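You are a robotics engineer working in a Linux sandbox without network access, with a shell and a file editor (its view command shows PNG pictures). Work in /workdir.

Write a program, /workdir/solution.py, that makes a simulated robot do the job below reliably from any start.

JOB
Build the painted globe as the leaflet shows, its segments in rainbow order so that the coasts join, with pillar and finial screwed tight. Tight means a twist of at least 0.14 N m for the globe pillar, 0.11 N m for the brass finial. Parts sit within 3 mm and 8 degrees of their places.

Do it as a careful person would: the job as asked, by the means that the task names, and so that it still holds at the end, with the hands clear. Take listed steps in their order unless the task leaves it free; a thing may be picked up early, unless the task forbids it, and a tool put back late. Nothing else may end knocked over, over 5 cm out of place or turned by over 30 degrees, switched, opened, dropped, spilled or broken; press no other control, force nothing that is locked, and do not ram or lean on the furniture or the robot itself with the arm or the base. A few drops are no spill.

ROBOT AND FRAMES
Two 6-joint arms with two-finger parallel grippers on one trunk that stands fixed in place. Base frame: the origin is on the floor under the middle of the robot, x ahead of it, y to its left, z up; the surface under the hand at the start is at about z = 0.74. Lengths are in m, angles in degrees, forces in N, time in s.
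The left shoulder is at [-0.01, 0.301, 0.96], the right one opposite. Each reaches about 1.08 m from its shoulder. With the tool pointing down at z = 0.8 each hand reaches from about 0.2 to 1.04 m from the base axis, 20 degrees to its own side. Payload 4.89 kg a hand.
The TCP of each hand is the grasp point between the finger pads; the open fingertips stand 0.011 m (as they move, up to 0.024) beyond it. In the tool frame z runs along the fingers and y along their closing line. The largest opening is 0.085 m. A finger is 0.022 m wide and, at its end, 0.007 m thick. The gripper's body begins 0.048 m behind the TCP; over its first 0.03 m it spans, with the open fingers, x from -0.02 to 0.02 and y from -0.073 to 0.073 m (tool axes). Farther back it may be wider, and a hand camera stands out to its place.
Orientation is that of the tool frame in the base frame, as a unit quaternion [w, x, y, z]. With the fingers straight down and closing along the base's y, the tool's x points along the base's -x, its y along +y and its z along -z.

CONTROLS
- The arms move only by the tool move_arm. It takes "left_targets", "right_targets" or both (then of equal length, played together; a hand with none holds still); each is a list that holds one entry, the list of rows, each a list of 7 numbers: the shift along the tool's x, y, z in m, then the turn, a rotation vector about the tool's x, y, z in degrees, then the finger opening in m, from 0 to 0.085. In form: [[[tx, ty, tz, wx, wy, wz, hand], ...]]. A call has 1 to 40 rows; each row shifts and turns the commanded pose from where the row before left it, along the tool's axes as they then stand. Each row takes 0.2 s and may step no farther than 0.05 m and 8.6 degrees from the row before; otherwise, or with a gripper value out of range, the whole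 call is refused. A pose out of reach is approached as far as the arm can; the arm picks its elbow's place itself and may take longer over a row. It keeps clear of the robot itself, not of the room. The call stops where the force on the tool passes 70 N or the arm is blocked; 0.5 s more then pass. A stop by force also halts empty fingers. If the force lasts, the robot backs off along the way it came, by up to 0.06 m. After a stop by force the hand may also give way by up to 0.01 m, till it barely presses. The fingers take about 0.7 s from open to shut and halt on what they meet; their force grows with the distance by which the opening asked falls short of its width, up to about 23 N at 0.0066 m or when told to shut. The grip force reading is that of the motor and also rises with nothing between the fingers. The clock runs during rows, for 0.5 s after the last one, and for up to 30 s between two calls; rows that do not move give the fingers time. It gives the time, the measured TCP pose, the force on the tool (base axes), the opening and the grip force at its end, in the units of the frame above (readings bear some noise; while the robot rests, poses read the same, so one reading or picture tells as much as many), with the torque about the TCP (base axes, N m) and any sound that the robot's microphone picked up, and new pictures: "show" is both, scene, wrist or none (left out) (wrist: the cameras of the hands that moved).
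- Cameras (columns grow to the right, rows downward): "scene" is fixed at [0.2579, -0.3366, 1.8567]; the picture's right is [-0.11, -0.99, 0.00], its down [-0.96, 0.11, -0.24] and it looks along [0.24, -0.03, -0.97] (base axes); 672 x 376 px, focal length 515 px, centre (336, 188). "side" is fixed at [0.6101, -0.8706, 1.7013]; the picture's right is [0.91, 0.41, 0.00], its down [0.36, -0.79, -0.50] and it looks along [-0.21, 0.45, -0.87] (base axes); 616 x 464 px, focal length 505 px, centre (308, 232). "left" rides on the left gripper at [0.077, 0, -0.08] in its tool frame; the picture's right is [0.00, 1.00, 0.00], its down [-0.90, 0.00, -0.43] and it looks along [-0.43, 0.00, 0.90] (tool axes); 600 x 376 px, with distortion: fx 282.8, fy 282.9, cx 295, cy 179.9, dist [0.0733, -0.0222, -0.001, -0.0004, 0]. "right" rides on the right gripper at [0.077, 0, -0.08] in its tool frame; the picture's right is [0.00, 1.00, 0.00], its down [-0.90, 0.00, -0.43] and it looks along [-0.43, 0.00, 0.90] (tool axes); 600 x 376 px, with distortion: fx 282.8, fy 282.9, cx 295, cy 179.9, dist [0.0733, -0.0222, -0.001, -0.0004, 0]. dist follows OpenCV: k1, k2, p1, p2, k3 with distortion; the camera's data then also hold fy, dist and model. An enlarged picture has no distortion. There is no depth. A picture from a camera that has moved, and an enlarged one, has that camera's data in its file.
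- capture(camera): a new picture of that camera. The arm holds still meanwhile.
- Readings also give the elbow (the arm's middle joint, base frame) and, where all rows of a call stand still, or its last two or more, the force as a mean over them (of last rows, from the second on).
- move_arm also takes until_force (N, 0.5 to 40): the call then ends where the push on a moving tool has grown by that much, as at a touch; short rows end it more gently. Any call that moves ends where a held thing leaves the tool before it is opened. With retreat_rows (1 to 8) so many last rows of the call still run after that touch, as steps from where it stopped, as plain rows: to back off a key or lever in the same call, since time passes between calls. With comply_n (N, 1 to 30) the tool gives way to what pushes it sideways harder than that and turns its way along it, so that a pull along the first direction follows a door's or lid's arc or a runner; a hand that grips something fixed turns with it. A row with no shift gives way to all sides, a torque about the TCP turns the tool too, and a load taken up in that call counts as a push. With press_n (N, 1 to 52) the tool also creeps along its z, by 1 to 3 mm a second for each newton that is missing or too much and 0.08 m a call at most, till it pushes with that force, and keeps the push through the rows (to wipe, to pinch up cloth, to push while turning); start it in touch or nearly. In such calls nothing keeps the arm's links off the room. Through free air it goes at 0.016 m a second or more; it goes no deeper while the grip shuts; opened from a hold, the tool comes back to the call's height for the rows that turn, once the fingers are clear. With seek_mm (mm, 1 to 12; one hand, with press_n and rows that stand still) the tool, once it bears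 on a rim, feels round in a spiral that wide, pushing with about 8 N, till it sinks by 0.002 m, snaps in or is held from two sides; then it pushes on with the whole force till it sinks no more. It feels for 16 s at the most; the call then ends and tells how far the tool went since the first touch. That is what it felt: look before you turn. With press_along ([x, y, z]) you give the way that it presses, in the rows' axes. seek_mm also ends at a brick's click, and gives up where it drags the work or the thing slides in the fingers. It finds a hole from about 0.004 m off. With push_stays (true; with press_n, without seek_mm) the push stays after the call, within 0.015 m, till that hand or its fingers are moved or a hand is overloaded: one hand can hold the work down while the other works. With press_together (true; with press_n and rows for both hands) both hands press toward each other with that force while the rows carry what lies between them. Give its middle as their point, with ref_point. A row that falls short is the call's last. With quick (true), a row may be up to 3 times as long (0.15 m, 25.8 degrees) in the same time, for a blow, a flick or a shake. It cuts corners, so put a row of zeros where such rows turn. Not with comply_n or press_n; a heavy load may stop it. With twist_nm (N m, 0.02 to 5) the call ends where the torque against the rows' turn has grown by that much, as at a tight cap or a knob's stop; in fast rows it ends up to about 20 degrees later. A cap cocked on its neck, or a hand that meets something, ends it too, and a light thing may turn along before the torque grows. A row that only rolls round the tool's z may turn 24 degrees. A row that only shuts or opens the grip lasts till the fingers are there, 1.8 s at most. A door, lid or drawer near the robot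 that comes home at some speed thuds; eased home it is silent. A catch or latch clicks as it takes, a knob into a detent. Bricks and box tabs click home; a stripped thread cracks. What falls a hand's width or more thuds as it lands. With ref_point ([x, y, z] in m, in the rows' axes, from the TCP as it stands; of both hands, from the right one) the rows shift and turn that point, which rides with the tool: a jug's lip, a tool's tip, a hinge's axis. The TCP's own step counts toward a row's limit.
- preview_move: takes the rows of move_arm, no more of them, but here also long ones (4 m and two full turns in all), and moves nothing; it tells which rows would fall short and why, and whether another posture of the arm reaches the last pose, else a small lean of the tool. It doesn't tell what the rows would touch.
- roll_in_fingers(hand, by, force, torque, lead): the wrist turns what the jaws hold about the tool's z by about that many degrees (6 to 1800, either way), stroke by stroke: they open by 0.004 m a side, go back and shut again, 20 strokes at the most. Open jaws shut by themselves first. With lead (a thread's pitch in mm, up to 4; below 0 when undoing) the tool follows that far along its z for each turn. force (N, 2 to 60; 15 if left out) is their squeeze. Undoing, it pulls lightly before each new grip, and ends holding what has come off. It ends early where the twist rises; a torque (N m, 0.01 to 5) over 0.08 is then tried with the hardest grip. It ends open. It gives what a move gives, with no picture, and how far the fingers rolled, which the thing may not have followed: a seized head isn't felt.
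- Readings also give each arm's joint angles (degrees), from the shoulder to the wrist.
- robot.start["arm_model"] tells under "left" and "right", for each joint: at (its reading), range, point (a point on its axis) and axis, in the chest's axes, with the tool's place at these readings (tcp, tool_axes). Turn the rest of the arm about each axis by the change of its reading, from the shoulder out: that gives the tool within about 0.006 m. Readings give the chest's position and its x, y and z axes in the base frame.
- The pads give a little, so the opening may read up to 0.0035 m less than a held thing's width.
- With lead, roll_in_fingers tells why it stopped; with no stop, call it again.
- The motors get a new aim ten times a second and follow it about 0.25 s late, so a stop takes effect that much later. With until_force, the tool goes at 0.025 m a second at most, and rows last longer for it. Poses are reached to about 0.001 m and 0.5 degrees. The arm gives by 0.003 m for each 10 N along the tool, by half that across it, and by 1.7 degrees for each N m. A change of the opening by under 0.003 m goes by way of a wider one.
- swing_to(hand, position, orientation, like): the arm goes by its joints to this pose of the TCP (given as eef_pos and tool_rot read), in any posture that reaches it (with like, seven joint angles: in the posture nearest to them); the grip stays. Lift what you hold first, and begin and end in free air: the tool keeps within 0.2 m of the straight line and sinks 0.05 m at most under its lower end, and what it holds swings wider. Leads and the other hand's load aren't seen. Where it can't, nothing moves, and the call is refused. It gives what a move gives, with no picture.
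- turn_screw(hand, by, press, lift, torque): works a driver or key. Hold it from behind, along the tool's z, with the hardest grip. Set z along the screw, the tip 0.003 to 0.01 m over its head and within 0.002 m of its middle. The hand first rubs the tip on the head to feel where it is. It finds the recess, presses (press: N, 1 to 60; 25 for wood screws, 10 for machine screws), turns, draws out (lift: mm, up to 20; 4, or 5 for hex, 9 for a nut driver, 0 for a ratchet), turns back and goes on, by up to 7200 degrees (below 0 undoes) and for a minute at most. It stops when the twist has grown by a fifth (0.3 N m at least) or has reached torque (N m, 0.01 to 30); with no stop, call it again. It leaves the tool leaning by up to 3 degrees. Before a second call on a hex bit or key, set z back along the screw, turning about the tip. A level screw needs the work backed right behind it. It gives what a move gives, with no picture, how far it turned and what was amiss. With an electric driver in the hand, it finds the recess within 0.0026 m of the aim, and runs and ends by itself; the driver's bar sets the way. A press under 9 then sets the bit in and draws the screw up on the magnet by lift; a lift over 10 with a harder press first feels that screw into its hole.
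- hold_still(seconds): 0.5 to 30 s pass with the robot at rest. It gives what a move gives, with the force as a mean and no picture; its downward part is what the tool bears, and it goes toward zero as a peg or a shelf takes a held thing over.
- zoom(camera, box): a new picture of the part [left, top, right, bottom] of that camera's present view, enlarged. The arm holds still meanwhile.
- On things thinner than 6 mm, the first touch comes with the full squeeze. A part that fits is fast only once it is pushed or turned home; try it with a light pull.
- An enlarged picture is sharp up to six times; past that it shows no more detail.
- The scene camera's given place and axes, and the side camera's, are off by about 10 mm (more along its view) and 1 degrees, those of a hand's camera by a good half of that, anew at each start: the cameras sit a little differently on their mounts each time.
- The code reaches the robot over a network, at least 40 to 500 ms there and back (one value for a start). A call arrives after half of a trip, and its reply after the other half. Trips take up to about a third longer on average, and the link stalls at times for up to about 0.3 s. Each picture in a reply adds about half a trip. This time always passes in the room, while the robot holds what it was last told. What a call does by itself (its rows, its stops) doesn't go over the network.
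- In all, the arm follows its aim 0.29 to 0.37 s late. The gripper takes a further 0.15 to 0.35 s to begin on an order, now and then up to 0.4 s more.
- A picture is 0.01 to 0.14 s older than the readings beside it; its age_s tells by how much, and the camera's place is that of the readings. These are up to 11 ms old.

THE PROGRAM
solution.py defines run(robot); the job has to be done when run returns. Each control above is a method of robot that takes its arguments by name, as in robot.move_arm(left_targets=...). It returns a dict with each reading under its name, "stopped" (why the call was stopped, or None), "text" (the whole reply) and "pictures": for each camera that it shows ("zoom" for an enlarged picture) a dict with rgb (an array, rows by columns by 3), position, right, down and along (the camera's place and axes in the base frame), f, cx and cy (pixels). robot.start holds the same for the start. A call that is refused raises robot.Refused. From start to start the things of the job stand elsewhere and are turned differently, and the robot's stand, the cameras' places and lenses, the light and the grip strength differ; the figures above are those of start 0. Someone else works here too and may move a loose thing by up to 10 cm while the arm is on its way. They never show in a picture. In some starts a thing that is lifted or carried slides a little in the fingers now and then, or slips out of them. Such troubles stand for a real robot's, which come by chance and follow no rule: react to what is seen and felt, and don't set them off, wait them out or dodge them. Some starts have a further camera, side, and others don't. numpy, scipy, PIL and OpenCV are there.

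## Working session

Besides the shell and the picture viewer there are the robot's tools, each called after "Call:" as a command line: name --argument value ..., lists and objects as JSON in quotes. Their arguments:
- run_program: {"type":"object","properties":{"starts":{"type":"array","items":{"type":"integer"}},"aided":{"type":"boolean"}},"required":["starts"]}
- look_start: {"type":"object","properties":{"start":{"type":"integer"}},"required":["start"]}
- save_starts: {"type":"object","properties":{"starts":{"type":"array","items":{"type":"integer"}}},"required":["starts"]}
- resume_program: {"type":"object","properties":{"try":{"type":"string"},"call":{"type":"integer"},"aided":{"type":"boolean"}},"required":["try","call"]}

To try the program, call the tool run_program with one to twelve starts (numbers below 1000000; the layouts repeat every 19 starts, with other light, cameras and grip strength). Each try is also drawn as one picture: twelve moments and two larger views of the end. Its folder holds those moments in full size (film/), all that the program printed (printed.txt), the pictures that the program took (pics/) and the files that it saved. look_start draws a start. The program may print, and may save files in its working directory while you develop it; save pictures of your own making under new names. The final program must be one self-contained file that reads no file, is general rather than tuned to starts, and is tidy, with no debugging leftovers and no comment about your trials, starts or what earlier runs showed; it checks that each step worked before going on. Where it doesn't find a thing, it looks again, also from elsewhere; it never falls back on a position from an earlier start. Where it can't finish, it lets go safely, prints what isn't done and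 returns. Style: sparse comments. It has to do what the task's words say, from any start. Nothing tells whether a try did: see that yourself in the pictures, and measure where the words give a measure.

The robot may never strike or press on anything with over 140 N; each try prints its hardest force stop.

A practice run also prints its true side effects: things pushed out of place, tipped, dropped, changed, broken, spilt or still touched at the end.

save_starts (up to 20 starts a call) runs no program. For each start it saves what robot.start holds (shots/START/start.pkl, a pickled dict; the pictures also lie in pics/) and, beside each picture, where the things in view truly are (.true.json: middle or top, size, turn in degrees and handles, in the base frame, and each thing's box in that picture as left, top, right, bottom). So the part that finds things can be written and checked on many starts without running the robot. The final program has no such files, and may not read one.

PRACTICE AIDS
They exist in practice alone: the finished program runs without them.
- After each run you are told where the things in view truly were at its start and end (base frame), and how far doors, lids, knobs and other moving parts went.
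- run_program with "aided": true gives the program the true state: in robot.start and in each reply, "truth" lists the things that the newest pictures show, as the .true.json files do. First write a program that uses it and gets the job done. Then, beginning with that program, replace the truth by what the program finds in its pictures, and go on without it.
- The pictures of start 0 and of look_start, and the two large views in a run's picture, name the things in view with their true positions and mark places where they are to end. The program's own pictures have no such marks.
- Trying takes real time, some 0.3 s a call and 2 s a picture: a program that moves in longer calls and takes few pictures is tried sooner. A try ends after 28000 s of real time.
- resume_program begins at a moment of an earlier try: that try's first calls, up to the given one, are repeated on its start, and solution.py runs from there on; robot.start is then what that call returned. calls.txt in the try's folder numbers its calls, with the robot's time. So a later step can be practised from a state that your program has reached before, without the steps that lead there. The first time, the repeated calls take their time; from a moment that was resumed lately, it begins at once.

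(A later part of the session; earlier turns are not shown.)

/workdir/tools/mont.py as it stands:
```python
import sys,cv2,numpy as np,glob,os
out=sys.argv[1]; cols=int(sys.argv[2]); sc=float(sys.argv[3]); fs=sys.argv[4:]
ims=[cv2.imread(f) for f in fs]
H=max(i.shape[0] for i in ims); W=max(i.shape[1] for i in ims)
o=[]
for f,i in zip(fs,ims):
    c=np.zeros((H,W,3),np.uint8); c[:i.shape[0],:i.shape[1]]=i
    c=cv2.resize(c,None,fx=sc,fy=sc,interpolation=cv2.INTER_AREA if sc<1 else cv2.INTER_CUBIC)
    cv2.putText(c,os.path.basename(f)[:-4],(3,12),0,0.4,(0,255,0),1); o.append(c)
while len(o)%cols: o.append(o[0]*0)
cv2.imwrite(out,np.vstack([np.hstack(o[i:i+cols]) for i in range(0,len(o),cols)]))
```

Call:
run_program --starts '[165,166,167,168,169,170,171,172,173,174,175,176]'

```text
start 165: the program ran to its end; ended at 1650 s after 906 calls; force stops 0; side effects: none; picture: runs/043_start165/film.png
truly, at the start (base frame, m): weighted globe foot middle [0.606, -0.261, 0.757], turned 67.0 degrees; south cap middle [0.43, -0.18, 0.793], turned -78.0 degrees; red globe segment middle [0.449, 0.059, 0.79], turned -162.0 degrees; orange globe segment middle [0.513, -0.669, 0.79], turned -164.0 degrees; yellow globe segment middle [0.445, -0.301, 0.79], turned -169.0 degrees; green globe segment middle [0.641, -0.121, 0.79], turned 93.0 degrees; teal globe segment middle [0.686, -0.573, 0.799], turned 24.0 degrees; blue globe segment middle [0.782, -0.03, 0.79], turned -60.0 degrees; purple globe segment middle [0.549, 0.045, 0.79], turned -125.0 degrees; pink globe segment middle [0.443, -0.576, 0.799], turned 29.0 degrees; north cap middle [0.443, -0.427, 0.761], turned -96.0 degrees; globe pillar middle [0.574, -0.466, 0.84], turned -71.0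 degrees; brass finial middle [0.6, -0.409, 0.754], turned -76.0 degrees; drying board middle [0.547, -0.05, 0.749], turned -90.0 degrees; green tree wheel middle [0.562, 0.15, 0.748], turned -163.0 degrees; black spacer middle [0.477, 0.13, 0.744], turned -180.0 degrees
truly, at the end (base frame, m): weighted globe foot middle [0.576, -0.219, 0.757], turned 64.0 degrees; south cap middle [0.576, -0.219, 0.855], turned -86.0 degrees; red globe segment middle [0.55, -0.25, 0.874], turned -130.0 degrees; orange globe segment middle [0.579, -0.259, 0.874], turned -85.0 degrees; yellow globe segment middle [0.607, -0.246, 0.874], turned -40.0 degrees; green globe segment middle [0.616, -0.216, 0.874], turned 4.0 degrees; teal globe segment middle [0.602, -0.19, 0.874], turned 49.0 degrees; blue globe segment middle [0.573, -0.18, 0.874], turned 94.0 degrees; purple globe segment middle [0.546, -0.194, 0.874], turned 139.0 degrees; pink globe segment middle [0.536, -0.223, 0.874], turned -176.0 degrees; north cap middle [0.576, -0.22, 0.931], turned -87.0 degrees; globe pillar middle [0.576, -0.219, 0.862], turned -67.0 degrees; brass finial middle [0.576, -0.219, 0.967], turned -80.0 degrees; drying board middle [0.547, -0.05, 0.749], turned -90.0 degrees
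Looking again: the foot's stud is not where it was seen
The pillar holds a twist of 0.19 N m.
Looking again: green slipped out of the fingers
The finial holds a twist of 0.19 N m.
The globe is built.

start 166: the program ran to its end; ended at 1468 s after 795 calls; force stops 0; side effects: none; picture: runs/043_start166/film.png
truly, at the start (base frame, m): weighted globe foot middle [0.547, -0.3, 0.757], turned -90.0 degrees; south cap middle [0.439, -0.168, 0.793], turned -87.0 degrees; red globe segment middle [0.457, -0.041, 0.799], turned 149.0 degrees; orange globe segment middle [0.559, -0.468, 0.79], turned 2.0 degrees; yellow globe segment middle [0.41, -0.293, 0.79], turned 131.0 degrees; green globe segment middle [0.644, -0.18, 0.79], turned -44.0 degrees; teal globe segment middle [0.425, -0.615, 0.799], turned 24.0 degrees; blue globe segment middle [0.468, 0.058, 0.79], turned 59.0 degrees; purple globe segment middle [0.789, -0.006, 0.79], turned -132.0 degrees; pink globe segment middle [0.668, -0.296, 0.79], turned -112.0 degrees; north cap middle [0.441, -0.461, 0.761], turned -99.0 degrees; globe pillar middle [0.567, -0.183, 0.84], turned -88.0 degrees; brass finial middle [0.609, -0.405, 0.754], turned 96.0 degrees; drying board middle [0.547, -0.05, 0.749], turned -90.0 degrees; drying board middle [0.574, -0.593, 0.749], turned -93.0 degrees; black spacer middle [0.477, 0.13, 0.744], turned 180.0 degrees
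truly, at the end (base frame, m): weighted globe foot middle [0.547, -0.299, 0.757], turned -91.0 degrees; south cap middle [0.546, -0.299, 0.855], turned -92.0 degrees; red globe segment middle [0.517, -0.326, 0.874], turned -138.0 degrees; orange globe segment middle [0.545, -0.339, 0.874], turned -92.0 degrees; yellow globe segment middle [0.573, -0.329, 0.874], turned -47.0 degrees; green globe segment middle [0.586, -0.301, 0.874], turned -3.0 degrees; teal globe segment middle [0.576, -0.273, 0.874], turned 43.0 degrees; blue globe segment middle [0.548, -0.26, 0.874], turned 87.0 degrees; purple globe segment middle [0.52, -0.27, 0.874], turned 133.0 degrees; pink globe segment middle [0.507, -0.297, 0.874], turned 177.0 degrees; north cap middle [0.547, -0.299, 0.931], turned -100.0 degrees; globe pillar middle [0.547, -0.299, 0.862], turned -81.0 degrees; brass finial middle [0.547, -0.299, 0.967], turned 95.0 degrees; leaflet middle [0.83, -0.297, 0.873], turned -92.0 degrees; drying board middle [0.574, -0.593, 0.749], turned -93.0 degrees
The pillar holds a twist of 0.19 N m.
The finial holds a twist of 0.17 N m.
The globe is built.

start 167: the program ran to its end; ended at 1599 s after 870 calls; force stops 0; side effects: none; picture: runs/043_start167/film.png
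truly, at the start (base frame, m): weighted globe foot middle [0.516, -0.314, 0.757], turned -95.0 degrees; south cap middle [0.371, -0.31, 0.793], turned 77.0 degrees; red globe segment middle [0.599, -0.013, 0.79], turned -159.0 degrees; orange globe segment middle [0.629, -0.335, 0.79], turned 3.0 degrees; yellow globe segment middle [0.6, -0.624, 0.799], turned -97.0 degrees; green globe segment middle [0.472, -0.185, 0.79], turned 79.0 degrees; teal globe segment middle [0.524, -0.725, 0.79], turned 115.0 degrees; blue globe segment middle [0.496, 0.011, 0.79], turned -119.0 degrees; purple globe segment middle [0.415, 0.002, 0.79], turned -88.0 degrees; pink globe segment middle [0.394, -0.712, 0.79], turned 154.0 degrees; north cap middle [0.41, -0.469, 0.761], turned -109.0 degrees; globe pillar middle [0.539, -0.438, 0.84], turned 155.0 degrees; brass finial middle [0.641, -0.695, 0.754], turned 154.0 degrees; drying board middle [0.497, -0.1, 0.749], turned -90.0 degrees; drying board middle [0.497, -0.6, 0.749], turned -90.0 degrees; green tree wheel middle [0.512, 0.1, 0.748], turned -163.0 degrees
truly, at the end (base frame, m): weighted globe foot middle [0.516, -0.314, 0.757], turned -96.0 degrees; south cap middle [0.516, -0.314, 0.855], turned 77.0 degrees; red globe segment middle [0.483, -0.335, 0.874], turned -147.0 degrees; orange globe segment middle [0.507, -0.353, 0.874], turned -102.0 degrees; yellow globe segment middle [0.537, -0.348, 0.874], turned -57.0 degrees; green globe segment middle [0.555, -0.323, 0.874], turned -13.0 degrees; teal globe segment middle [0.55, -0.293, 0.874], turned 32.0 degrees; blue globe segment middle [0.525, -0.276, 0.874], turned 77.0 degrees; purple globe segment middle [0.495, -0.281, 0.874], turned 122.0 degrees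; pink globe segment middle [0.478, -0.305, 0.874], turned 167.0 degrees; north cap middle [0.516, -0.314, 0.931], turned -109.0 degrees; globe pillar middle [0.516, -0.314, 0.862], turned 162.0 degrees; brass finial middle [0.516, -0.314, 0.967], turned 159.0 degrees
The pillar holds a twist of 0.20 N m.
Looking again: south has been moved
Looking again: yellow slipped out of the fingers
The finial holds a twist of 0.16 N m.
The globe is built.

start 168: the program ran to its end; ended at 1305 s after 803 calls; force stops 0; side effects: none; picture: runs/043_start168/film.png
truly, at the start (base frame, m): weighted globe foot middle [0.588, -0.432, 0.757], turned -178.0 degrees; south cap middle [0.438, -0.165, 0.793], turned -89.0 degrees; red globe segment middle [0.536, 0.058, 0.79], turned 173.0 degrees; orange globe segment middle [0.763, -0.612, 0.79], turned -157.0 degrees; yellow globe segment middle [0.432, -0.643, 0.771], turned -111.0 degrees; green globe segment middle [0.552, -0.136, 0.776], turned -116.0 degrees; teal globe segment middle [0.513, -0.674, 0.79], turned -10.0 degrees; blue globe segment middle [0.47, -0.056, 0.799], turned 72.0 degrees; purple globe segment middle [0.604, -0.242, 0.79], turned -76.0 degrees; pink globe segment middle [0.502, -0.312, 0.79], turned -146.0 degrees; north cap middle [0.441, -0.424, 0.761], turned -88.0 degrees; globe pillar middle [0.701, -0.321, 0.84], turned -61.0 degrees; brass finial middle [0.538, -0.168, 0.754], turned 38.0 degrees; drying board middle [0.547, -0.05, 0.749], turned -90.0 degrees; drying board middle [0.547, -0.549, 0.749], turned -90.0 degrees; green tree wheel middle [0.562, 0.15, 0.748], turned -163.0 degrees
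truly, at the end (base frame, m): weighted globe foot middle [0.616, -0.337, 0.757], turned 167.0 degrees; south cap middle [0.616, -0.337, 0.855], turned -91.0 degrees; red globe segment middle [0.588, -0.364, 0.874], turned -136.0 degrees; orange globe segment middle [0.615, -0.377, 0.874], turned -91.0 degrees; yellow globe segment middle [0.644, -0.366, 0.874], turned -47.0 degrees; green globe segment middle [0.656, -0.338, 0.874], turned -2.0 degrees; teal globe segment middle [0.645, -0.31, 0.874], turned 43.0 degrees; blue globe segment middle [0.617, -0.297, 0.874], turned 88.0 degrees; purple globe segment middle [0.589, -0.308, 0.874], turned 133.0 degrees; pink globe segment middle [0.576, -0.336, 0.874], turned 178.0 degrees; north cap middle [0.616, -0.337, 0.931], turned -87.0 degrees; globe pillar middle [0.616, -0.337, 0.862], turned -64.0 degrees; brass finial middle [0.616, -0.337, 0.967], turned 45.0 degrees; drying board middle [0.547, -0.549, 0.749], turned -90.0 degrees; leaflet middle [0.874, -0.227, 0.873], turned -81.0 degrees
Looking again: the foot's stud is not where it was seen
The pillar holds a twist of 0.21 N m.
The finial holds a twist of 0.17 N m.
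The globe is built.

start 169: the program ran to its end; ended at 1218 s after 759 calls; force stops 0; side effects: none; picture: runs/043_start169/film.png
truly, at the start (base frame, m): weighted globe foot middle [0.497, -0.4, 0.757], turned -90.0 degrees; south cap middle [0.408, -0.263, 0.793], turned -2.0 degrees; red globe segment middle [0.44, -0.058, 0.79], turned -92.0 degrees; orange globe segment middle [0.636, -0.563, 0.77], turned 144.0 degrees; yellow globe segment middle [0.434, -0.763, 0.79], turned 1.0 degrees; green globe segment middle [0.577, -0.163, 0.799], turned 47.0 degrees; teal globe segment middle [0.597, -0.78, 0.79], turned 77.0 degrees; blue globe segment middle [0.379, -0.366, 0.79], turned -8.0 degrees; purple globe segment middle [0.731, -0.131, 0.79], turned -54.0 degrees; pink globe segment middle [0.424, -0.66, 0.799], turned 115.0 degrees; north cap middle [0.406, -0.53, 0.761], turned -90.0 degrees; globe pillar middle [0.609, -0.33, 0.84], turned 66.0 degrees; brass finial middle [0.531, -0.254, 0.754], turned 73.0 degrees; drying board middle [0.483, -0.648, 0.749], turned -90.0 degrees; drying board middle [0.497, -0.15, 0.749], turned -90.0 degrees; black spacer middle [0.427, 0.03, 0.744], turned -180.0 degrees
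truly, at the end (base frame, m): weighted globe foot middle [0.501, -0.405, 0.757], turned -100.0 degrees; south cap middle [0.501, -0.405, 0.855], turned -5.0 degrees; red globe segment middle [0.471, -0.431, 0.874], turned -139.0 degrees; orange globe segment middle [0.498, -0.445, 0.874], turned -94.0 degrees; yellow globe segment middle [0.527, -0.435, 0.874], turned -50.0 degrees; green globe segment middle [0.54, -0.409, 0.874], turned -5.0 degrees; teal globe segment middle [0.531, -0.38, 0.874], turned 40.0 degrees; blue globe segment middle [0.505, -0.366, 0.874], turned 85.0 degrees; purple globe segment middle [0.476, -0.374, 0.874], turned 130.0 degrees; pink globe segment middle [0.462, -0.401, 0.874], turned 175.0 degrees; north cap middle [0.501, -0.405, 0.931], turned -91.0 degrees; globe pillar middle [0.501, -0.405, 0.862], turned 63.0 degrees; brass finial middle [0.501, -0.405, 0.967], turned 75.0 degrees; drying board middle [0.483, -0.648, 0.749], turned -90.0 degrees; leaflet middle [0.773, -0.411, 0.873], turned -89.0 degrees
The pillar holds a twist of 0.22 N m.
The finial holds a twist of 0.17 N m.
The globe is built.

start 170: the program ran to its end; ended at 1365 s after 745 calls; force stops 0; side effects: none; picture: runs/043_start170/film.png
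truly, at the start (base frame, m): weighted globe foot middle [0.556, -0.196, 0.757], turned -113.0 degrees; south cap middle [0.357, -0.141, 0.793], turned 91.0 degrees; red globe segment middle [0.398, -0.021, 0.799], turned 114.0 degrees; orange globe segment middle [0.629, -0.343, 0.79], turned -6.0 degrees; yellow globe segment middle [0.381, -0.473, 0.799], turned -84.0 degrees; green globe segment middle [0.522, 0.111, 0.79], turned -97.0 degrees; teal globe segment middle [0.537, -0.411, 0.79], turned 83.0 degrees; blue globe segment middle [0.585, -0.021, 0.799], turned 161.0 degrees; purple globe segment middle [0.628, 0.105, 0.79], turned 62.0 degrees; pink globe segment middle [0.662, -0.605, 0.79], turned 70.0 degrees; north cap middle [0.417, -0.355, 0.761], turned -93.0 degrees; globe pillar middle [0.433, -0.244, 0.84], turned -83.0 degrees; brass finial middle [0.744, -0.541, 0.754], turned 7.0 degrees; drying board middle [0.497, -0.5, 0.749], turned -90.0 degrees; drying board middle [0.497, 0.0, 0.749], turned -90.0 degrees; leaflet middle [0.806, -0.286, 0.873], turned -84.0 degrees
truly, at the end (base frame, m): weighted globe foot middle [0.553, -0.199, 0.757], turned -124.0 degrees; south cap middle [0.553, -0.199, 0.855], turned 89.0 degrees; red globe segment middle [0.525, -0.228, 0.874], turned -135.0 degrees; orange globe segment middle [0.552, -0.239, 0.874], turned -91.0 degrees; yellow globe segment middle [0.58, -0.228, 0.874], turned -45.0 degrees; green globe segment middle [0.592, -0.2, 0.874], turned 1.0 degrees; teal globe segment middle [0.581, -0.172, 0.874], turned 45.0 degrees; blue globe segment middle [0.553, -0.16, 0.874], turned 90.0 degrees; purple globe segment middle [0.525, -0.171, 0.874], turned 134.0 degrees; pink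 globe segment middle [0.513, -0.199, 0.874], turned 179.0 degrees; north cap middle [0.553, -0.199, 0.931], turned -88.0 degrees; globe pillar middle [0.553, -0.199, 0.862], turned -83.0 degrees; brass finial middle [0.553, -0.199, 0.967], turned 7.0 degrees; leaflet middle [0.806, -0.286, 0.873], turned -84.0 degrees; drying board middle [0.497, -0.5, 0.749], turned -90.0 degrees
The pillar holds a twist of 0.19 N m.
The finial holds a twist of 0.15 N m.
The globe is built.

start 171: the program ran to its end; ended at 1816 s after 888 calls; force stops 0; side effects: none; picture: runs/043_start171/film.png
truly, at the start (base frame, m): weighted globe foot middle [0.543, -0.27, 0.757], turned 86.0 degrees; south cap middle [0.389, -0.166, 0.793], turned 9.0 degrees; red globe segment middle [0.802, -0.016, 0.77], turned 96.0 degrees; orange globe segment middle [0.685, -0.66, 0.79], turned 39.0 degrees; yellow globe segment middle [0.375, -0.305, 0.79], turned 90.0 degrees; green globe segment middle [0.66, 0.062, 0.755], turned -146.0 degrees; teal globe segment middle [0.43, -0.652, 0.79], turned 77.0 degrees; blue globe segment middle [0.419, -0.059, 0.799], turned 177.0 degrees; purple globe segment middle [0.335, 0.033, 0.79], turned -58.0 degrees; pink globe segment middle [0.536, -0.666, 0.79], turned -74.0 degrees; north cap middle [0.403, -0.436, 0.761], turned -87.0 degrees; globe pillar middle [0.473, 0.039, 0.84], turned -34.0 degrees; brass finial middle [0.573, -0.143, 0.754], turned -143.0 degrees; drying board middle [0.497, -0.05, 0.749], turned -90.0 degrees; drying board middle [0.497, -0.55, 0.749], turned -90.0 degrees; green tree wheel middle [0.512, 0.15, 0.748], turned -163.0 degrees
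truly, at the end (base frame, m): weighted globe foot middle [0.542, -0.27, 0.757], turned 84.0 degrees; south cap middle [0.542, -0.27, 0.855], turned 7.0 degrees; red globe segment middle [0.517, -0.301, 0.874], turned -128.0 degrees; orange globe segment middle [0.546, -0.309, 0.874], turned -83.0 degrees; yellow globe segment middle [0.572, -0.295, 0.874], turned -38.0 degrees; green globe segment middle [0.581, -0.266, 0.874], turned 7.0 degrees; teal globe segment middle [0.566, -0.239, 0.874], turned 52.0 degrees; blue globe segment middle [0.537, -0.231, 0.874], turned 97.0 degrees; purple globe segment middle [0.511, -0.245, 0.874], turned 142.0 degrees; pink globe segment middle [0.502, -0.275, 0.874], turned -174.0 degrees; north cap middle [0.541, -0.271, 0.931], turned -98.0 degrees; globe pillar middle [0.542, -0.27, 0.862], turned -29.0 degrees; brass finial middle [0.542, -0.27, 0.967], turned -133.0 degrees; drying board middle [0.497, -0.05, 0.749], turned -90.0 degrees; green tree wheel middle [0.512, 0.15, 0.748], turned -163.0 degrees; yellow road wheel middle [0.607, 0.18, 0.748], turned -129.0 degrees
The pillar holds a twist of 0.20 N m.
Looking again: red cannot be taken where it lies
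Looking again: purple has been moved
The finial holds a twist of 0.16 N m.
The globe is built.

start 172: the program ran to its end; ended at 1326 s after 782 calls; force stops 0; side effects: none; picture: runs/043_start172/film.png
truly, at the start (base frame, m): weighted globe foot middle [0.499, -0.237, 0.757], turned 4.0 degrees; south cap middle [0.354, -0.183, 0.793], turned -170.0 degrees; red globe segment middle [0.626, -0.142, 0.79], turned -20.0 degrees; orange globe segment middle [0.629, -0.278, 0.79], turned 163.0 degrees; yellow globe segment middle [0.481, -0.604, 0.79], turned -26.0 degrees; green globe segment middle [0.494, 0.081, 0.79], turned 120.0 degrees; teal globe segment middle [0.505, -0.491, 0.799], turned -119.0 degrees; blue globe segment middle [0.508, -0.111, 0.79], turned 131.0 degrees; purple globe segment middle [0.684, 0.056, 0.77], turned 156.0 degrees; pink globe segment middle [0.617, -0.618, 0.79], turned -165.0 degrees; north cap middle [0.397, -0.37, 0.761], turned -90.0 degrees; globe pillar middle [0.519, -0.392, 0.84], turned 158.0 degrees; brass finial middle [0.587, -0.375, 0.754], turned 147.0 degrees; drying board middle [0.498, -0.492, 0.749], turned -89.0 degrees; drying board middle [0.475, -0.029, 0.749], turned -91.0 degrees; green tree wheel middle [0.512, 0.2, 0.748], turned -163.0 degrees
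truly, at the end (base frame, m): weighted globe foot middle [0.499, -0.237, 0.757], turned 3.0 degrees; south cap middle [0.499, -0.237, 0.855], turned -170.0 degrees; red globe segment middle [0.477, -0.269, 0.874], turned -125.0 degrees; orange globe segment middle [0.506, -0.276, 0.874], turned -80.0 degrees; yellow globe segment middle [0.532, -0.26, 0.874], turned -35.0 degrees; green globe segment middle [0.538, -0.231, 0.874], turned 10.0 degrees; teal globe segment middle [0.523, -0.205, 0.874], turned 55.0 degrees; blue globe segment middle [0.493, -0.198, 0.874], turned 100.0 degrees; purple globe segment middle [0.467, -0.214, 0.874], turned 144.0 degrees; pink globe segment middle [0.46, -0.243, 0.874], turned -170.0 degrees; north cap middle [0.499, -0.237, 0.931], turned -83.0 degrees; globe pillar middle [0.499, -0.237, 0.862], turned 166.0 degrees; brass finial middle [0.499, -0.237, 0.967], turned 154.0 degrees; drying board middle [0.475, -0.029, 0.749], turned -91.0 degrees; green tree wheel middle [0.512, 0.2, 0.748], turned -163.0 degrees; black spacer middle [0.427, 0.18, 0.744], turned -180.0 degrees
The pillar holds a twist of 0.19 N m.
Looking again: purple has been moved
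The finial holds a twist of 0.16 N m.
The globe is built.

start 173: the program ran to its end; ended at 1466 s after 793 calls; force stops 0; side effects: none; picture: runs/043_start173/film.png
truly, at the start (base frame, m): weighted globe foot middle [0.497, -0.25, 0.757], turned -90.0 degrees; south cap middle [0.406, -0.116, 0.793], turned -93.0 degrees; red globe segment middle [0.557, 0.108, 0.79], turned -17.0 degrees; orange globe segment middle [0.558, -0.526, 0.799], turned -96.0 degrees; yellow globe segment middle [0.491, -0.649, 0.79], turned 56.0 degrees; green globe segment middle [0.421, 0.113, 0.79], turned -120.0 degrees; teal globe segment middle [0.603, -0.212, 0.79], turned -1.0 degrees; blue globe segment middle [0.558, -0.122, 0.79], turned -71.0 degrees; purple globe segment middle [0.793, -0.02, 0.79], turned 101.0 degrees; pink globe segment middle [0.647, -0.581, 0.79], turned 60.0 degrees; north cap middle [0.407, -0.381, 0.761], turned -90.0 degrees; globe pillar middle [0.51, -0.394, 0.84], turned -25.0 degrees; brass finial middle [0.404, -0.27, 0.754], turned -6.0 degrees; drying board middle [0.497, -0.5, 0.749], turned -90.0 degrees; drying board middle [0.497, 0.0, 0.749], turned -90.0 degrees; black spacer middle [0.427, 0.18, 0.744], turned -180.0 degrees
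truly, at the end (base frame, m): weighted globe foot middle [0.497, -0.251, 0.757], turned -93.0 degrees; south cap middle [0.497, -0.251, 0.855], turned -82.0 degrees; red globe segment middle [0.474, -0.283, 0.874], turned -127.0 degrees; orange globe segment middle [0.503, -0.291, 0.874], turned -82.0 degrees; yellow globe segment middle [0.529, -0.275, 0.874], turned -37.0 degrees; green globe segment middle [0.537, -0.246, 0.874], turned 8.0 degrees; teal globe segment middle [0.521, -0.219, 0.874], turned 53.0 degrees; blue globe segment middle [0.492, -0.212, 0.874], turned 98.0 degrees; purple globe segment middle [0.466, -0.227, 0.874], turned 143.0 degrees; pink globe segment middle [0.458, -0.257, 0.874], turned -172.0 degrees; north cap middle [0.497, -0.251, 0.931], turned -89.0 degrees; globe pillar middle [0.497, -0.251, 0.862], turned -21.0 degrees; brass finial middle [0.497, -0.251, 0.967], turned -106.0 degrees; drying board middle [0.497, -0.5, 0.749], turned -90.0 degrees; leaflet middle [0.772, -0.291, 0.873], turned -89.0 degrees; red hill wheel middle [0.497, 0.48, 0.748], turned -146.0 degrees
The pillar holds a twist of 0.19 N m.
The finial holds a twist of 0.15 N m.
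The globe is built.

start 174: the program ran to its end; ended at 1488 s after 871 calls; force stops 0; side effects: none; picture: runs/043_start174/film.png
truly, at the start (base frame, m): weighted globe foot middle [0.589, -0.358, 0.757], turned 93.0 degrees; south cap middle [0.555, -0.198, 0.793], turned -97.0 degrees; red globe segment middle [0.434, -0.247, 0.79], turned 24.0 degrees; orange globe segment middle [0.648, -0.526, 0.799], turned 144.0 degrees; yellow globe segment middle [0.46, -0.659, 0.77], turned -147.0 degrees; green globe segment middle [0.444, -0.153, 0.79], turned -78.0 degrees; teal globe segment middle [0.537, -0.666, 0.79], turned 155.0 degrees; blue globe segment middle [0.411, 0.071, 0.79], turned 90.0 degrees; purple globe segment middle [0.686, -0.075, 0.799], turned 85.0 degrees; pink globe segment middle [0.54, -0.53, 0.799], turned -93.0 degrees; north cap middle [0.422, -0.421, 0.761], turned -90.0 degrees; globe pillar middle [0.559, 0.074, 0.84], turned 172.0 degrees; brass finial middle [0.724, -0.275, 0.754], turned -124.0 degrees; drying board middle [0.559, -0.547, 0.749], turned -89.0 degrees; drying board middle [0.547, -0.05, 0.749], turned -90.0 degrees; black spacer middle [0.477, 0.13, 0.744], turned -180.0 degrees
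truly, at the end (base frame, m): weighted globe foot middle [0.589, -0.357, 0.757], turned 91.0 degrees; south cap middle [0.589, -0.356, 0.855], turned -100.0 degrees; red globe segment middle [0.556, -0.379, 0.874], turned -145.0 degrees; orange globe segment middle [0.582, -0.395, 0.874], turned -100.0 degrees; yellow globe segment middle [0.612, -0.389, 0.874], turned -55.0 degrees; green globe segment middle [0.628, -0.364, 0.874], turned -10.0 degrees; teal globe segment middle [0.621, -0.334, 0.874], turned 35.0 degrees; blue globe segment middle [0.596, -0.317, 0.874], turned 80.0 degrees; purple globe segment middle [0.566, -0.324, 0.874], turned 125.0 degrees; pink globe segment middle [0.55, -0.349, 0.874], turned 170.0 degrees; north cap middle [0.588, -0.356, 0.931], turned -88.0 degrees; globe pillar middle [0.589, -0.357, 0.862], turned -179.0 degrees; brass finial middle [0.589, -0.357, 0.967], turned -120.0 degrees; drying board middle [0.559, -0.547, 0.749], turned -89.0 degrees
The pillar holds a twist of 0.20 N m.
Looking again: green has been moved
The finial holds a twist of 0.18 N m.
The globe is built.

start 175: the program ran to its end; ended at 1391 s after 875 calls; force stops 0; side effects: none; picture: runs/043_start175/film.png
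truly, at the start (base frame, m): weighted globe foot middle [0.497, -0.25, 0.757], turned -90.0 degrees; south cap middle [0.383, -0.114, 0.793], turned 94.0 degrees; red globe segment middle [0.5, 0.116, 0.77], turned -128.0 degrees; orange globe segment middle [0.579, -0.468, 0.799], turned -88.0 degrees; yellow globe segment middle [0.305, -0.588, 0.79], turned -59.0 degrees; green globe segment middle [0.608, -0.325, 0.79], turned 101.0 degrees; teal globe segment middle [0.638, -0.595, 0.79], turned -107.0 degrees; blue globe segment middle [0.388, 0.102, 0.79], turned 174.0 degrees; purple globe segment middle [0.726, 0.042, 0.79], turned -150.0 degrees; pink globe segment middle [0.486, -0.593, 0.79], turned -58.0 degrees; north cap middle [0.397, -0.37, 0.761], turned -90.0 degrees; globe pillar middle [0.391, -0.219, 0.84], turned -152.0 degrees; brass finial middle [0.399, -0.589, 0.754], turned -85.0 degrees; drying board middle [0.497, 0.0, 0.749], turned -90.0 degrees; drying board middle [0.492, -0.489, 0.749], turned -91.0 degrees; leaflet middle [0.824, -0.263, 0.873], turned -75.0 degrees
truly, at the end (base frame, m): weighted globe foot middle [0.499, -0.25, 0.757], turned -102.0 degrees; south cap middle [0.499, -0.25, 0.855], turned 92.0 degrees; red globe segment middle [0.471, -0.279, 0.874], turned -133.0 degrees; orange globe segment middle [0.5, -0.29, 0.874], turned -88.0 degrees; yellow globe segment middle [0.527, -0.277, 0.874], turned -43.0 degrees; green globe segment middle [0.538, -0.249, 0.874], turned 1.0 degrees; teal globe segment middle [0.526, -0.221, 0.874], turned 46.0 degrees; blue globe segment middle [0.497, -0.21, 0.874], turned 92.0 degrees; purple globe segment middle [0.47, -0.222, 0.874], turned 137.0 degrees; pink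 globe segment middle [0.458, -0.251, 0.874], turned -178.0 degrees; north cap middle [0.499, -0.25, 0.931], turned -76.0 degrees; globe pillar middle [0.499, -0.25, 0.862], turned -158.0 degrees; brass finial middle [0.499, -0.25, 0.966], turned -86.0 degrees; leaflet middle [0.824, -0.263, 0.873], turned -75.0 degrees; drying board middle [0.492, -0.489, 0.749], turned -91.0 degrees; red hill wheel middle [0.497, 0.48, 0.748], turned -146.0 degrees
The pillar holds a twist of 0.20 N m.
Looking again: blue slipped out of the fingers
The finial holds a twist of 0.17 N m.
The globe is built.

start 176: the program ran to its end; ended at 1883 s after 1096 calls; force stops 0; side effects: none; picture: runs/043_start176/film.png
truly, at the start (base frame, m): weighted globe foot middle [0.497, -0.35, 0.757], turned -90.0 degrees; south cap middle [0.37, -0.23, 0.793], turned -89.0 degrees; red globe segment middle [0.41, 0.009, 0.771], turned 55.0 degrees; orange globe segment middle [0.637, -0.421, 0.79], turned 97.0 degrees; yellow globe segment middle [0.369, -0.671, 0.79], turned -37.0 degrees; green globe segment middle [0.546, -0.204, 0.79], turned 42.0 degrees; teal globe segment middle [0.603, -0.532, 0.771], turned 61.0 degrees; blue globe segment middle [0.438, -0.119, 0.799], turned -169.0 degrees; purple globe segment middle [0.636, 0.04, 0.77], turned -179.0 degrees; pink globe segment middle [0.468, -0.612, 0.799], turned 86.0 degrees; north cap middle [0.408, -0.477, 0.761], turned -94.0 degrees; globe pillar middle [0.383, -0.33, 0.84], turned -125.0 degrees; brass finial middle [0.656, -0.271, 0.754], turned -38.0 degrees; green tree wheel middle [0.512, 0.1, 0.748], turned -163.0 degrees; drying board middle [0.476, -0.093, 0.749], turned -87.0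 degrees; yellow road wheel middle [0.607, 0.13, 0.748], turned -129.0 degrees
truly, at the end (base frame, m): weighted globe foot middle [0.496, -0.351, 0.757], turned -132.0 degrees; south cap middle [0.496, -0.351, 0.855], turned -83.0 degrees; red globe segment middle [0.471, -0.382, 0.874], turned -128.0 degrees; orange globe segment middle [0.5, -0.39, 0.874], turned -82.0 degrees; yellow globe segment middle [0.527, -0.375, 0.874], turned -38.0 degrees; green globe segment middle [0.535, -0.346, 0.874], turned 7.0 degrees; teal globe segment middle [0.52, -0.319, 0.874], turned 52.0 degrees; blue globe segment middle [0.491, -0.311, 0.874], turned 98.0 degrees; purple globe segment middle [0.464, -0.326, 0.874], turned 143.0 degrees; pink globe segment middle [0.456, -0.356, 0.874], turned -173.0 degrees; north cap middle [0.496, -0.351, 0.931], turned -91.0 degrees; globe pillar middle [0.496, -0.351, 0.862], turned -154.0 degrees; brass finial middle [0.496, -0.351, 0.967], turned -30.0 degrees
The pillar holds a twist of 0.22 N m.
Looking again: red has been moved
Looking again: blue slipped out of the fingers
Looking again: purple slipped out of the fingers
The finial holds a twist of 0.18 N m.
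The globe is built.
```

```bash
cd /workdir && python - <<'E'
import re
s=open('/tmp/ends.py').read()
D='''D={
165:"576 -219 757 0;576 -219 855 -86;550 -250 874 -130;579 -259 874 -85;607 -246 874 -40;616 -216 874 4;602 -190 874 49;573 -180 874 94;546 -194 874 139;536 -223 874 -176;576 -220 931 0;576 -219 862 0;576 -219 967 0",
166:"547 -299 757 0;546 -299 855 -92;517 -326 874 -138;545 -339 874 -92;573 -329 874 -47;586 -301 874 -3;576 -273 874 43;548 -260 874 87;520 -270 874 133;507 -297 874 177;547 -299 931 0;547 -299 862 0;547 -299 967 0",
167:"516 -314 757 0;516 -314 855 77;483 -335 874 -147;507 -353 874 -102;537 -348 874 -57;555 -323 874 -13;550 -293 874 32;525 -276 874 77;495 -281 874 122;478 -305 874 167;516 -314 931 0;516 -314 862 0;516 -314 967 0",
168:"616 -337 757 0;616 -337 855 -91;588 -364 874 -136;615 -377 874 -91;644 -366 874 -47;656 -338 874 -2;645 -310 874 43;617 -297 874 88;589 -308 874 133;576 -336 874 178;616 -337 931 0;616 -337 862 0;616 -337 967 0",
169:"501 -405 757 0;501 -405 855 -5;471 -431 874 -139;498 -445 874 -94;527 -435 874 -50;540 -409 874 -5;531 -380 874 40;505 -366 874 85;476 -374 874 130;462 -401 874 175;501 -405 931 0;501 -405 862 0;501 -405 967 0",
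170:"553 -199 757 0;553 -199 855 89;525 -228 874 -135;552 -239 874 -91;580 -228 874 -45;592 -200 874 1;581 -172 874 45;553 -160 874 90;525 -171 874 134;513 -199 874 179;553 -199 931 0;553 -199 862 0;553 -199 967 0",
171:"542 -270 757 0;542 -270 855 7;517 -301 874 -128;546 -309 874 -83;572 -295 874 -38;581 -266 874 7;566 -239 874 52;537 -231 874 97;511 -245 874 142;502 -275 874 -174;541 -271 931 0;542 -270 862 0;542 -270 967 0",
172:"499 -237 757 0;499 -237 855 -170;477 -269 874 -125;506 -276 874 -80;532 -260 874 -35;538 -231 874 10;523 -205 874 55;493 -198 874 100;467 -214 874 144;460 -243 874 -170;499 -237 931 0;499 -237 862 0;499 -237 967 0",
173:"497 -251 757 0;497 -251 855 -82;474 -283 874 -127;503 -291 874 -82;529 -275 874 -37;537 -246 874 8;521 -219 874 53;492 -212 874 98;466 -227 874 143;458 -257 874 -172;497 -251 931 0;497 -251 862 0;497 -251 967 0",
174:"589 -357 757 0;589 -356 855 -100;556 -379 874 -145;582 -395 874 -100;612 -389 874 -55;628 -364 874 -10;621 -334 874 35;596 -317 874 80;566 -324 874 125;550 -349 874 170;588 -356 931 0;589 -357 862 0;589 -357 967 0",
175:"499 -250 757 0;499 -250 855 92;471 -279 874 -133;500 -290 874 -88;527 -277 874 -43;538 -249 874 1;526 -221 874 46;497 -210 874 92;470 -222 874 137;458 -251 874 -178;499 -250 931 0;499 -250 862 0;499 -250 966 0",
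176:"496 -351 757 0;496 -351 855 -83;471 -382 874 -128;500 -390 874 -82;527 -375 874 -38;535 -346 874 7;520 -319 874 52;491 -311 874 98;464 -326 874 143;456 -356 874 -173;496 -351 931 0;496 -351 862 0;496 -351 967 0"}
'''
exec(s[:s.index('D={')]+D+s[s.index('for s,t'):])
E
grep -h twist runs/043_*/printed.txt | sort | uniq -c; grep Looking runs/043_*/printed.txt; cmp solution.py tools/final_v5.txt && cmp solution.py runs/043_start176/solution.py && echo same
python tools/mont.py /tmp/ends.png 4 0.5 $(for d in runs/043_start*; do ls $d/film/11_*; done)
```

```text
165 segment off mm 1.5 deg 1 axis off mm 1.0 z off 1.0
166 segment off mm 1.4 deg 1 axis off mm 1.0 z off 1.0
167 segment off mm 0.6 deg 1 axis off mm 0.0 z off 1.0
168 segment off mm 0.7 deg 1 axis off mm 0.0 z off 1.0
169 segment off mm 0.8 deg 1 axis off mm 0.0 z off 1.0
170 segment off mm 1.6 deg 2 axis off mm 0.0 z off 1.0
171 segment off mm 1.4 deg 1 axis off mm 1.4 z off 1.0
172 segment off mm 1.4 deg 1 axis off mm 0.0 z off 1.0
173 segment off mm 0.9 deg 0 axis off mm 0.0 z off 1.0
174 segment off mm 1.1 deg 0 axis off mm 1.4 z off 1.0
175 segment off mm 1.5 deg 1 axis off mm 0.0 z off 0.5
176 segment off mm 1.0 deg 1 axis off mm 0.0 z off 1.0
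      2 The finial holds a twist of 0.15 N m.
      3 The finial holds a twist of 0.16 N m.
      4 The finial holds a twist of 0.17 N m.
      2 The finial holds a twist of 0.18 N m.
      1 The finial holds a twist of 0.19 N m.
      5 The pillar holds a twist of 0.19 N m.
      4 The pillar holds a twist of 0.20 N m.
      1 The pillar holds a twist of 0.21 N m.
      2 The pillar holds a twist of 0.22 N m.
runs/043_start165/printed.txt:Looking again: the foot's stud is not where it was seen
runs/043_start165/printed.txt:Looking again: green slipped out of the fingers
runs/043_start167/printed.txt:Looking again: south has been moved
runs/043_start167/printed.txt:Looking again: yellow slipped out of the fingers
runs/043_start168/printed.txt:Looking again: the foot's stud is not where it was seen
runs/043_start171/printed.txt:Looking again: red cannot be taken where it lies
runs/043_start171/printed.txt:Looking again: purple has been moved
runs/043_start172/printed.txt:Looking again: purple has been moved
runs/043_start174/printed.txt:Looking again: green has been moved
runs/043_start175/printed.txt:Looking again: blue slipped out of the fingers
runs/043_start176/printed.txt:Looking again: red has been moved
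runs/043_start176/printed.txt:Looking again: blue slipped out of the fingers
runs/043_start176/printed.txt:Looking again: purple slipped out of the fingers
same
```

View /tmp/ends.png

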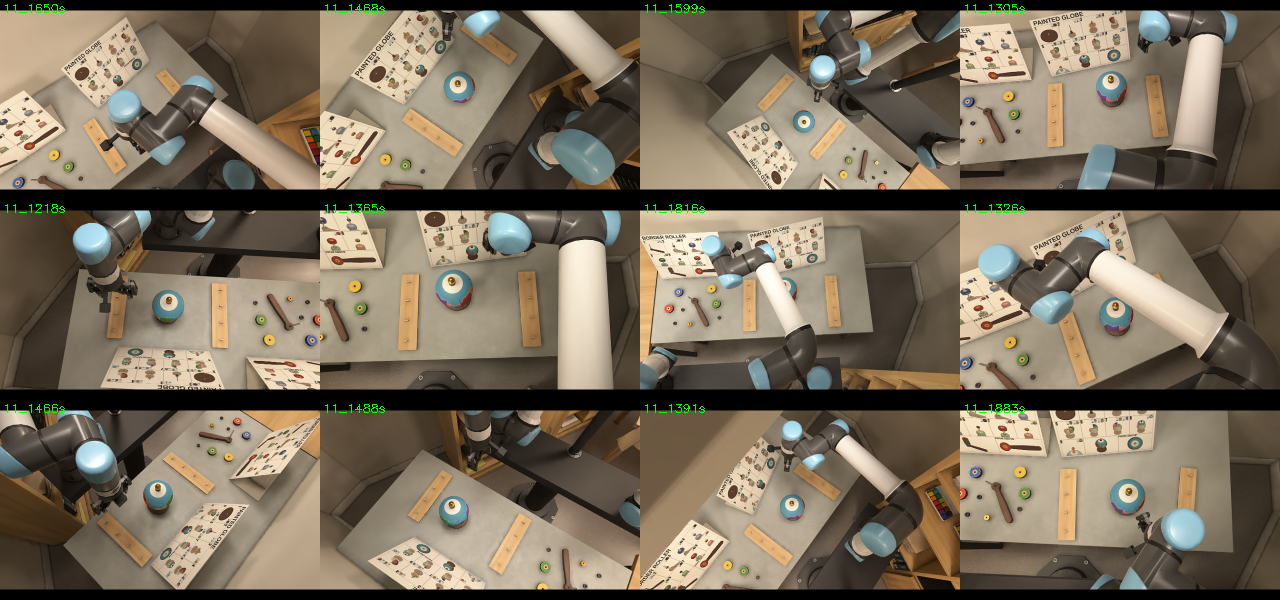

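View /workdir/runs/043_start168/film.png

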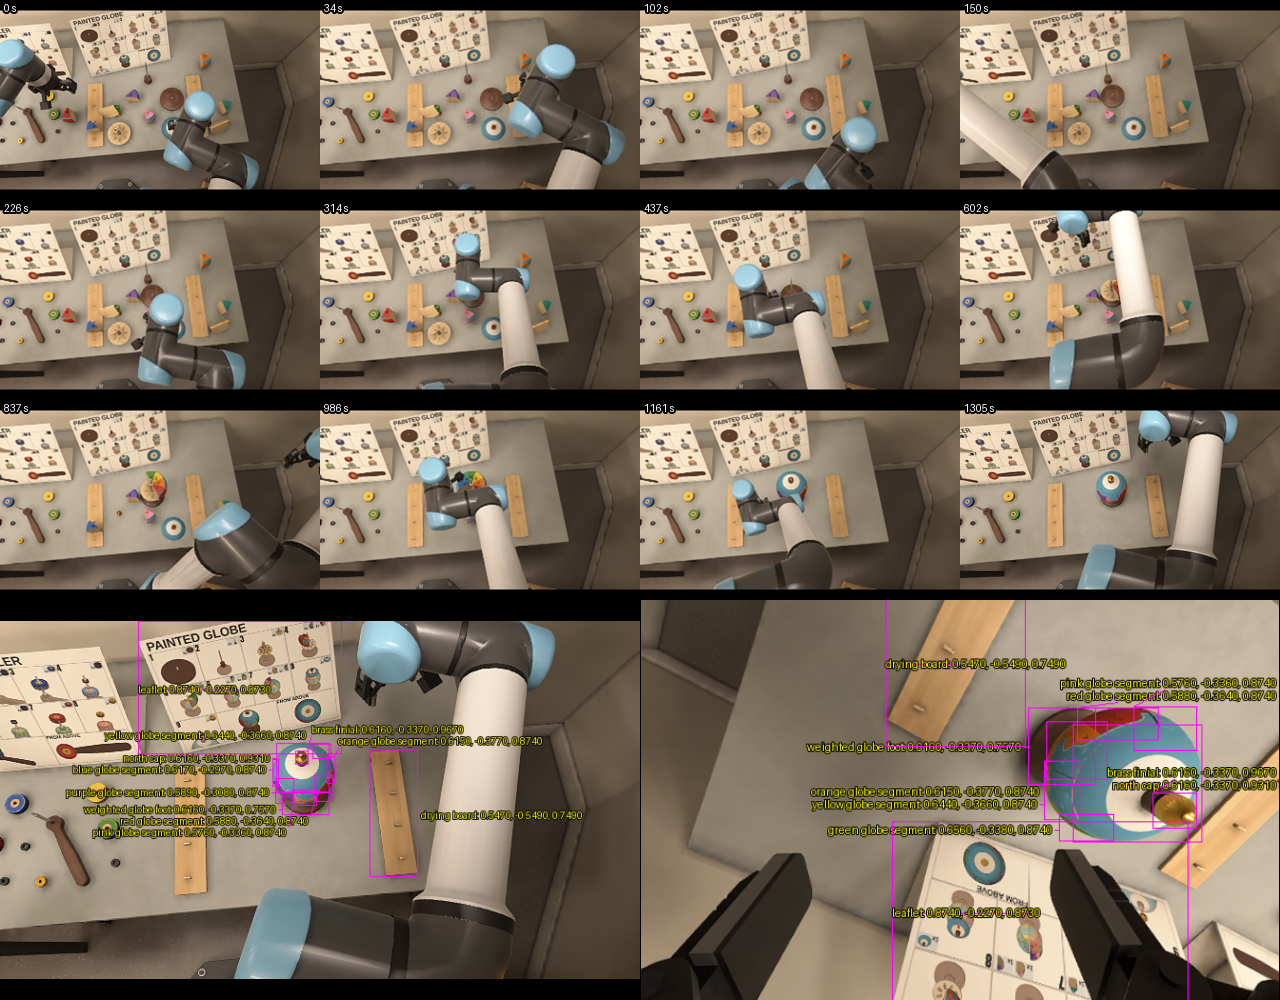

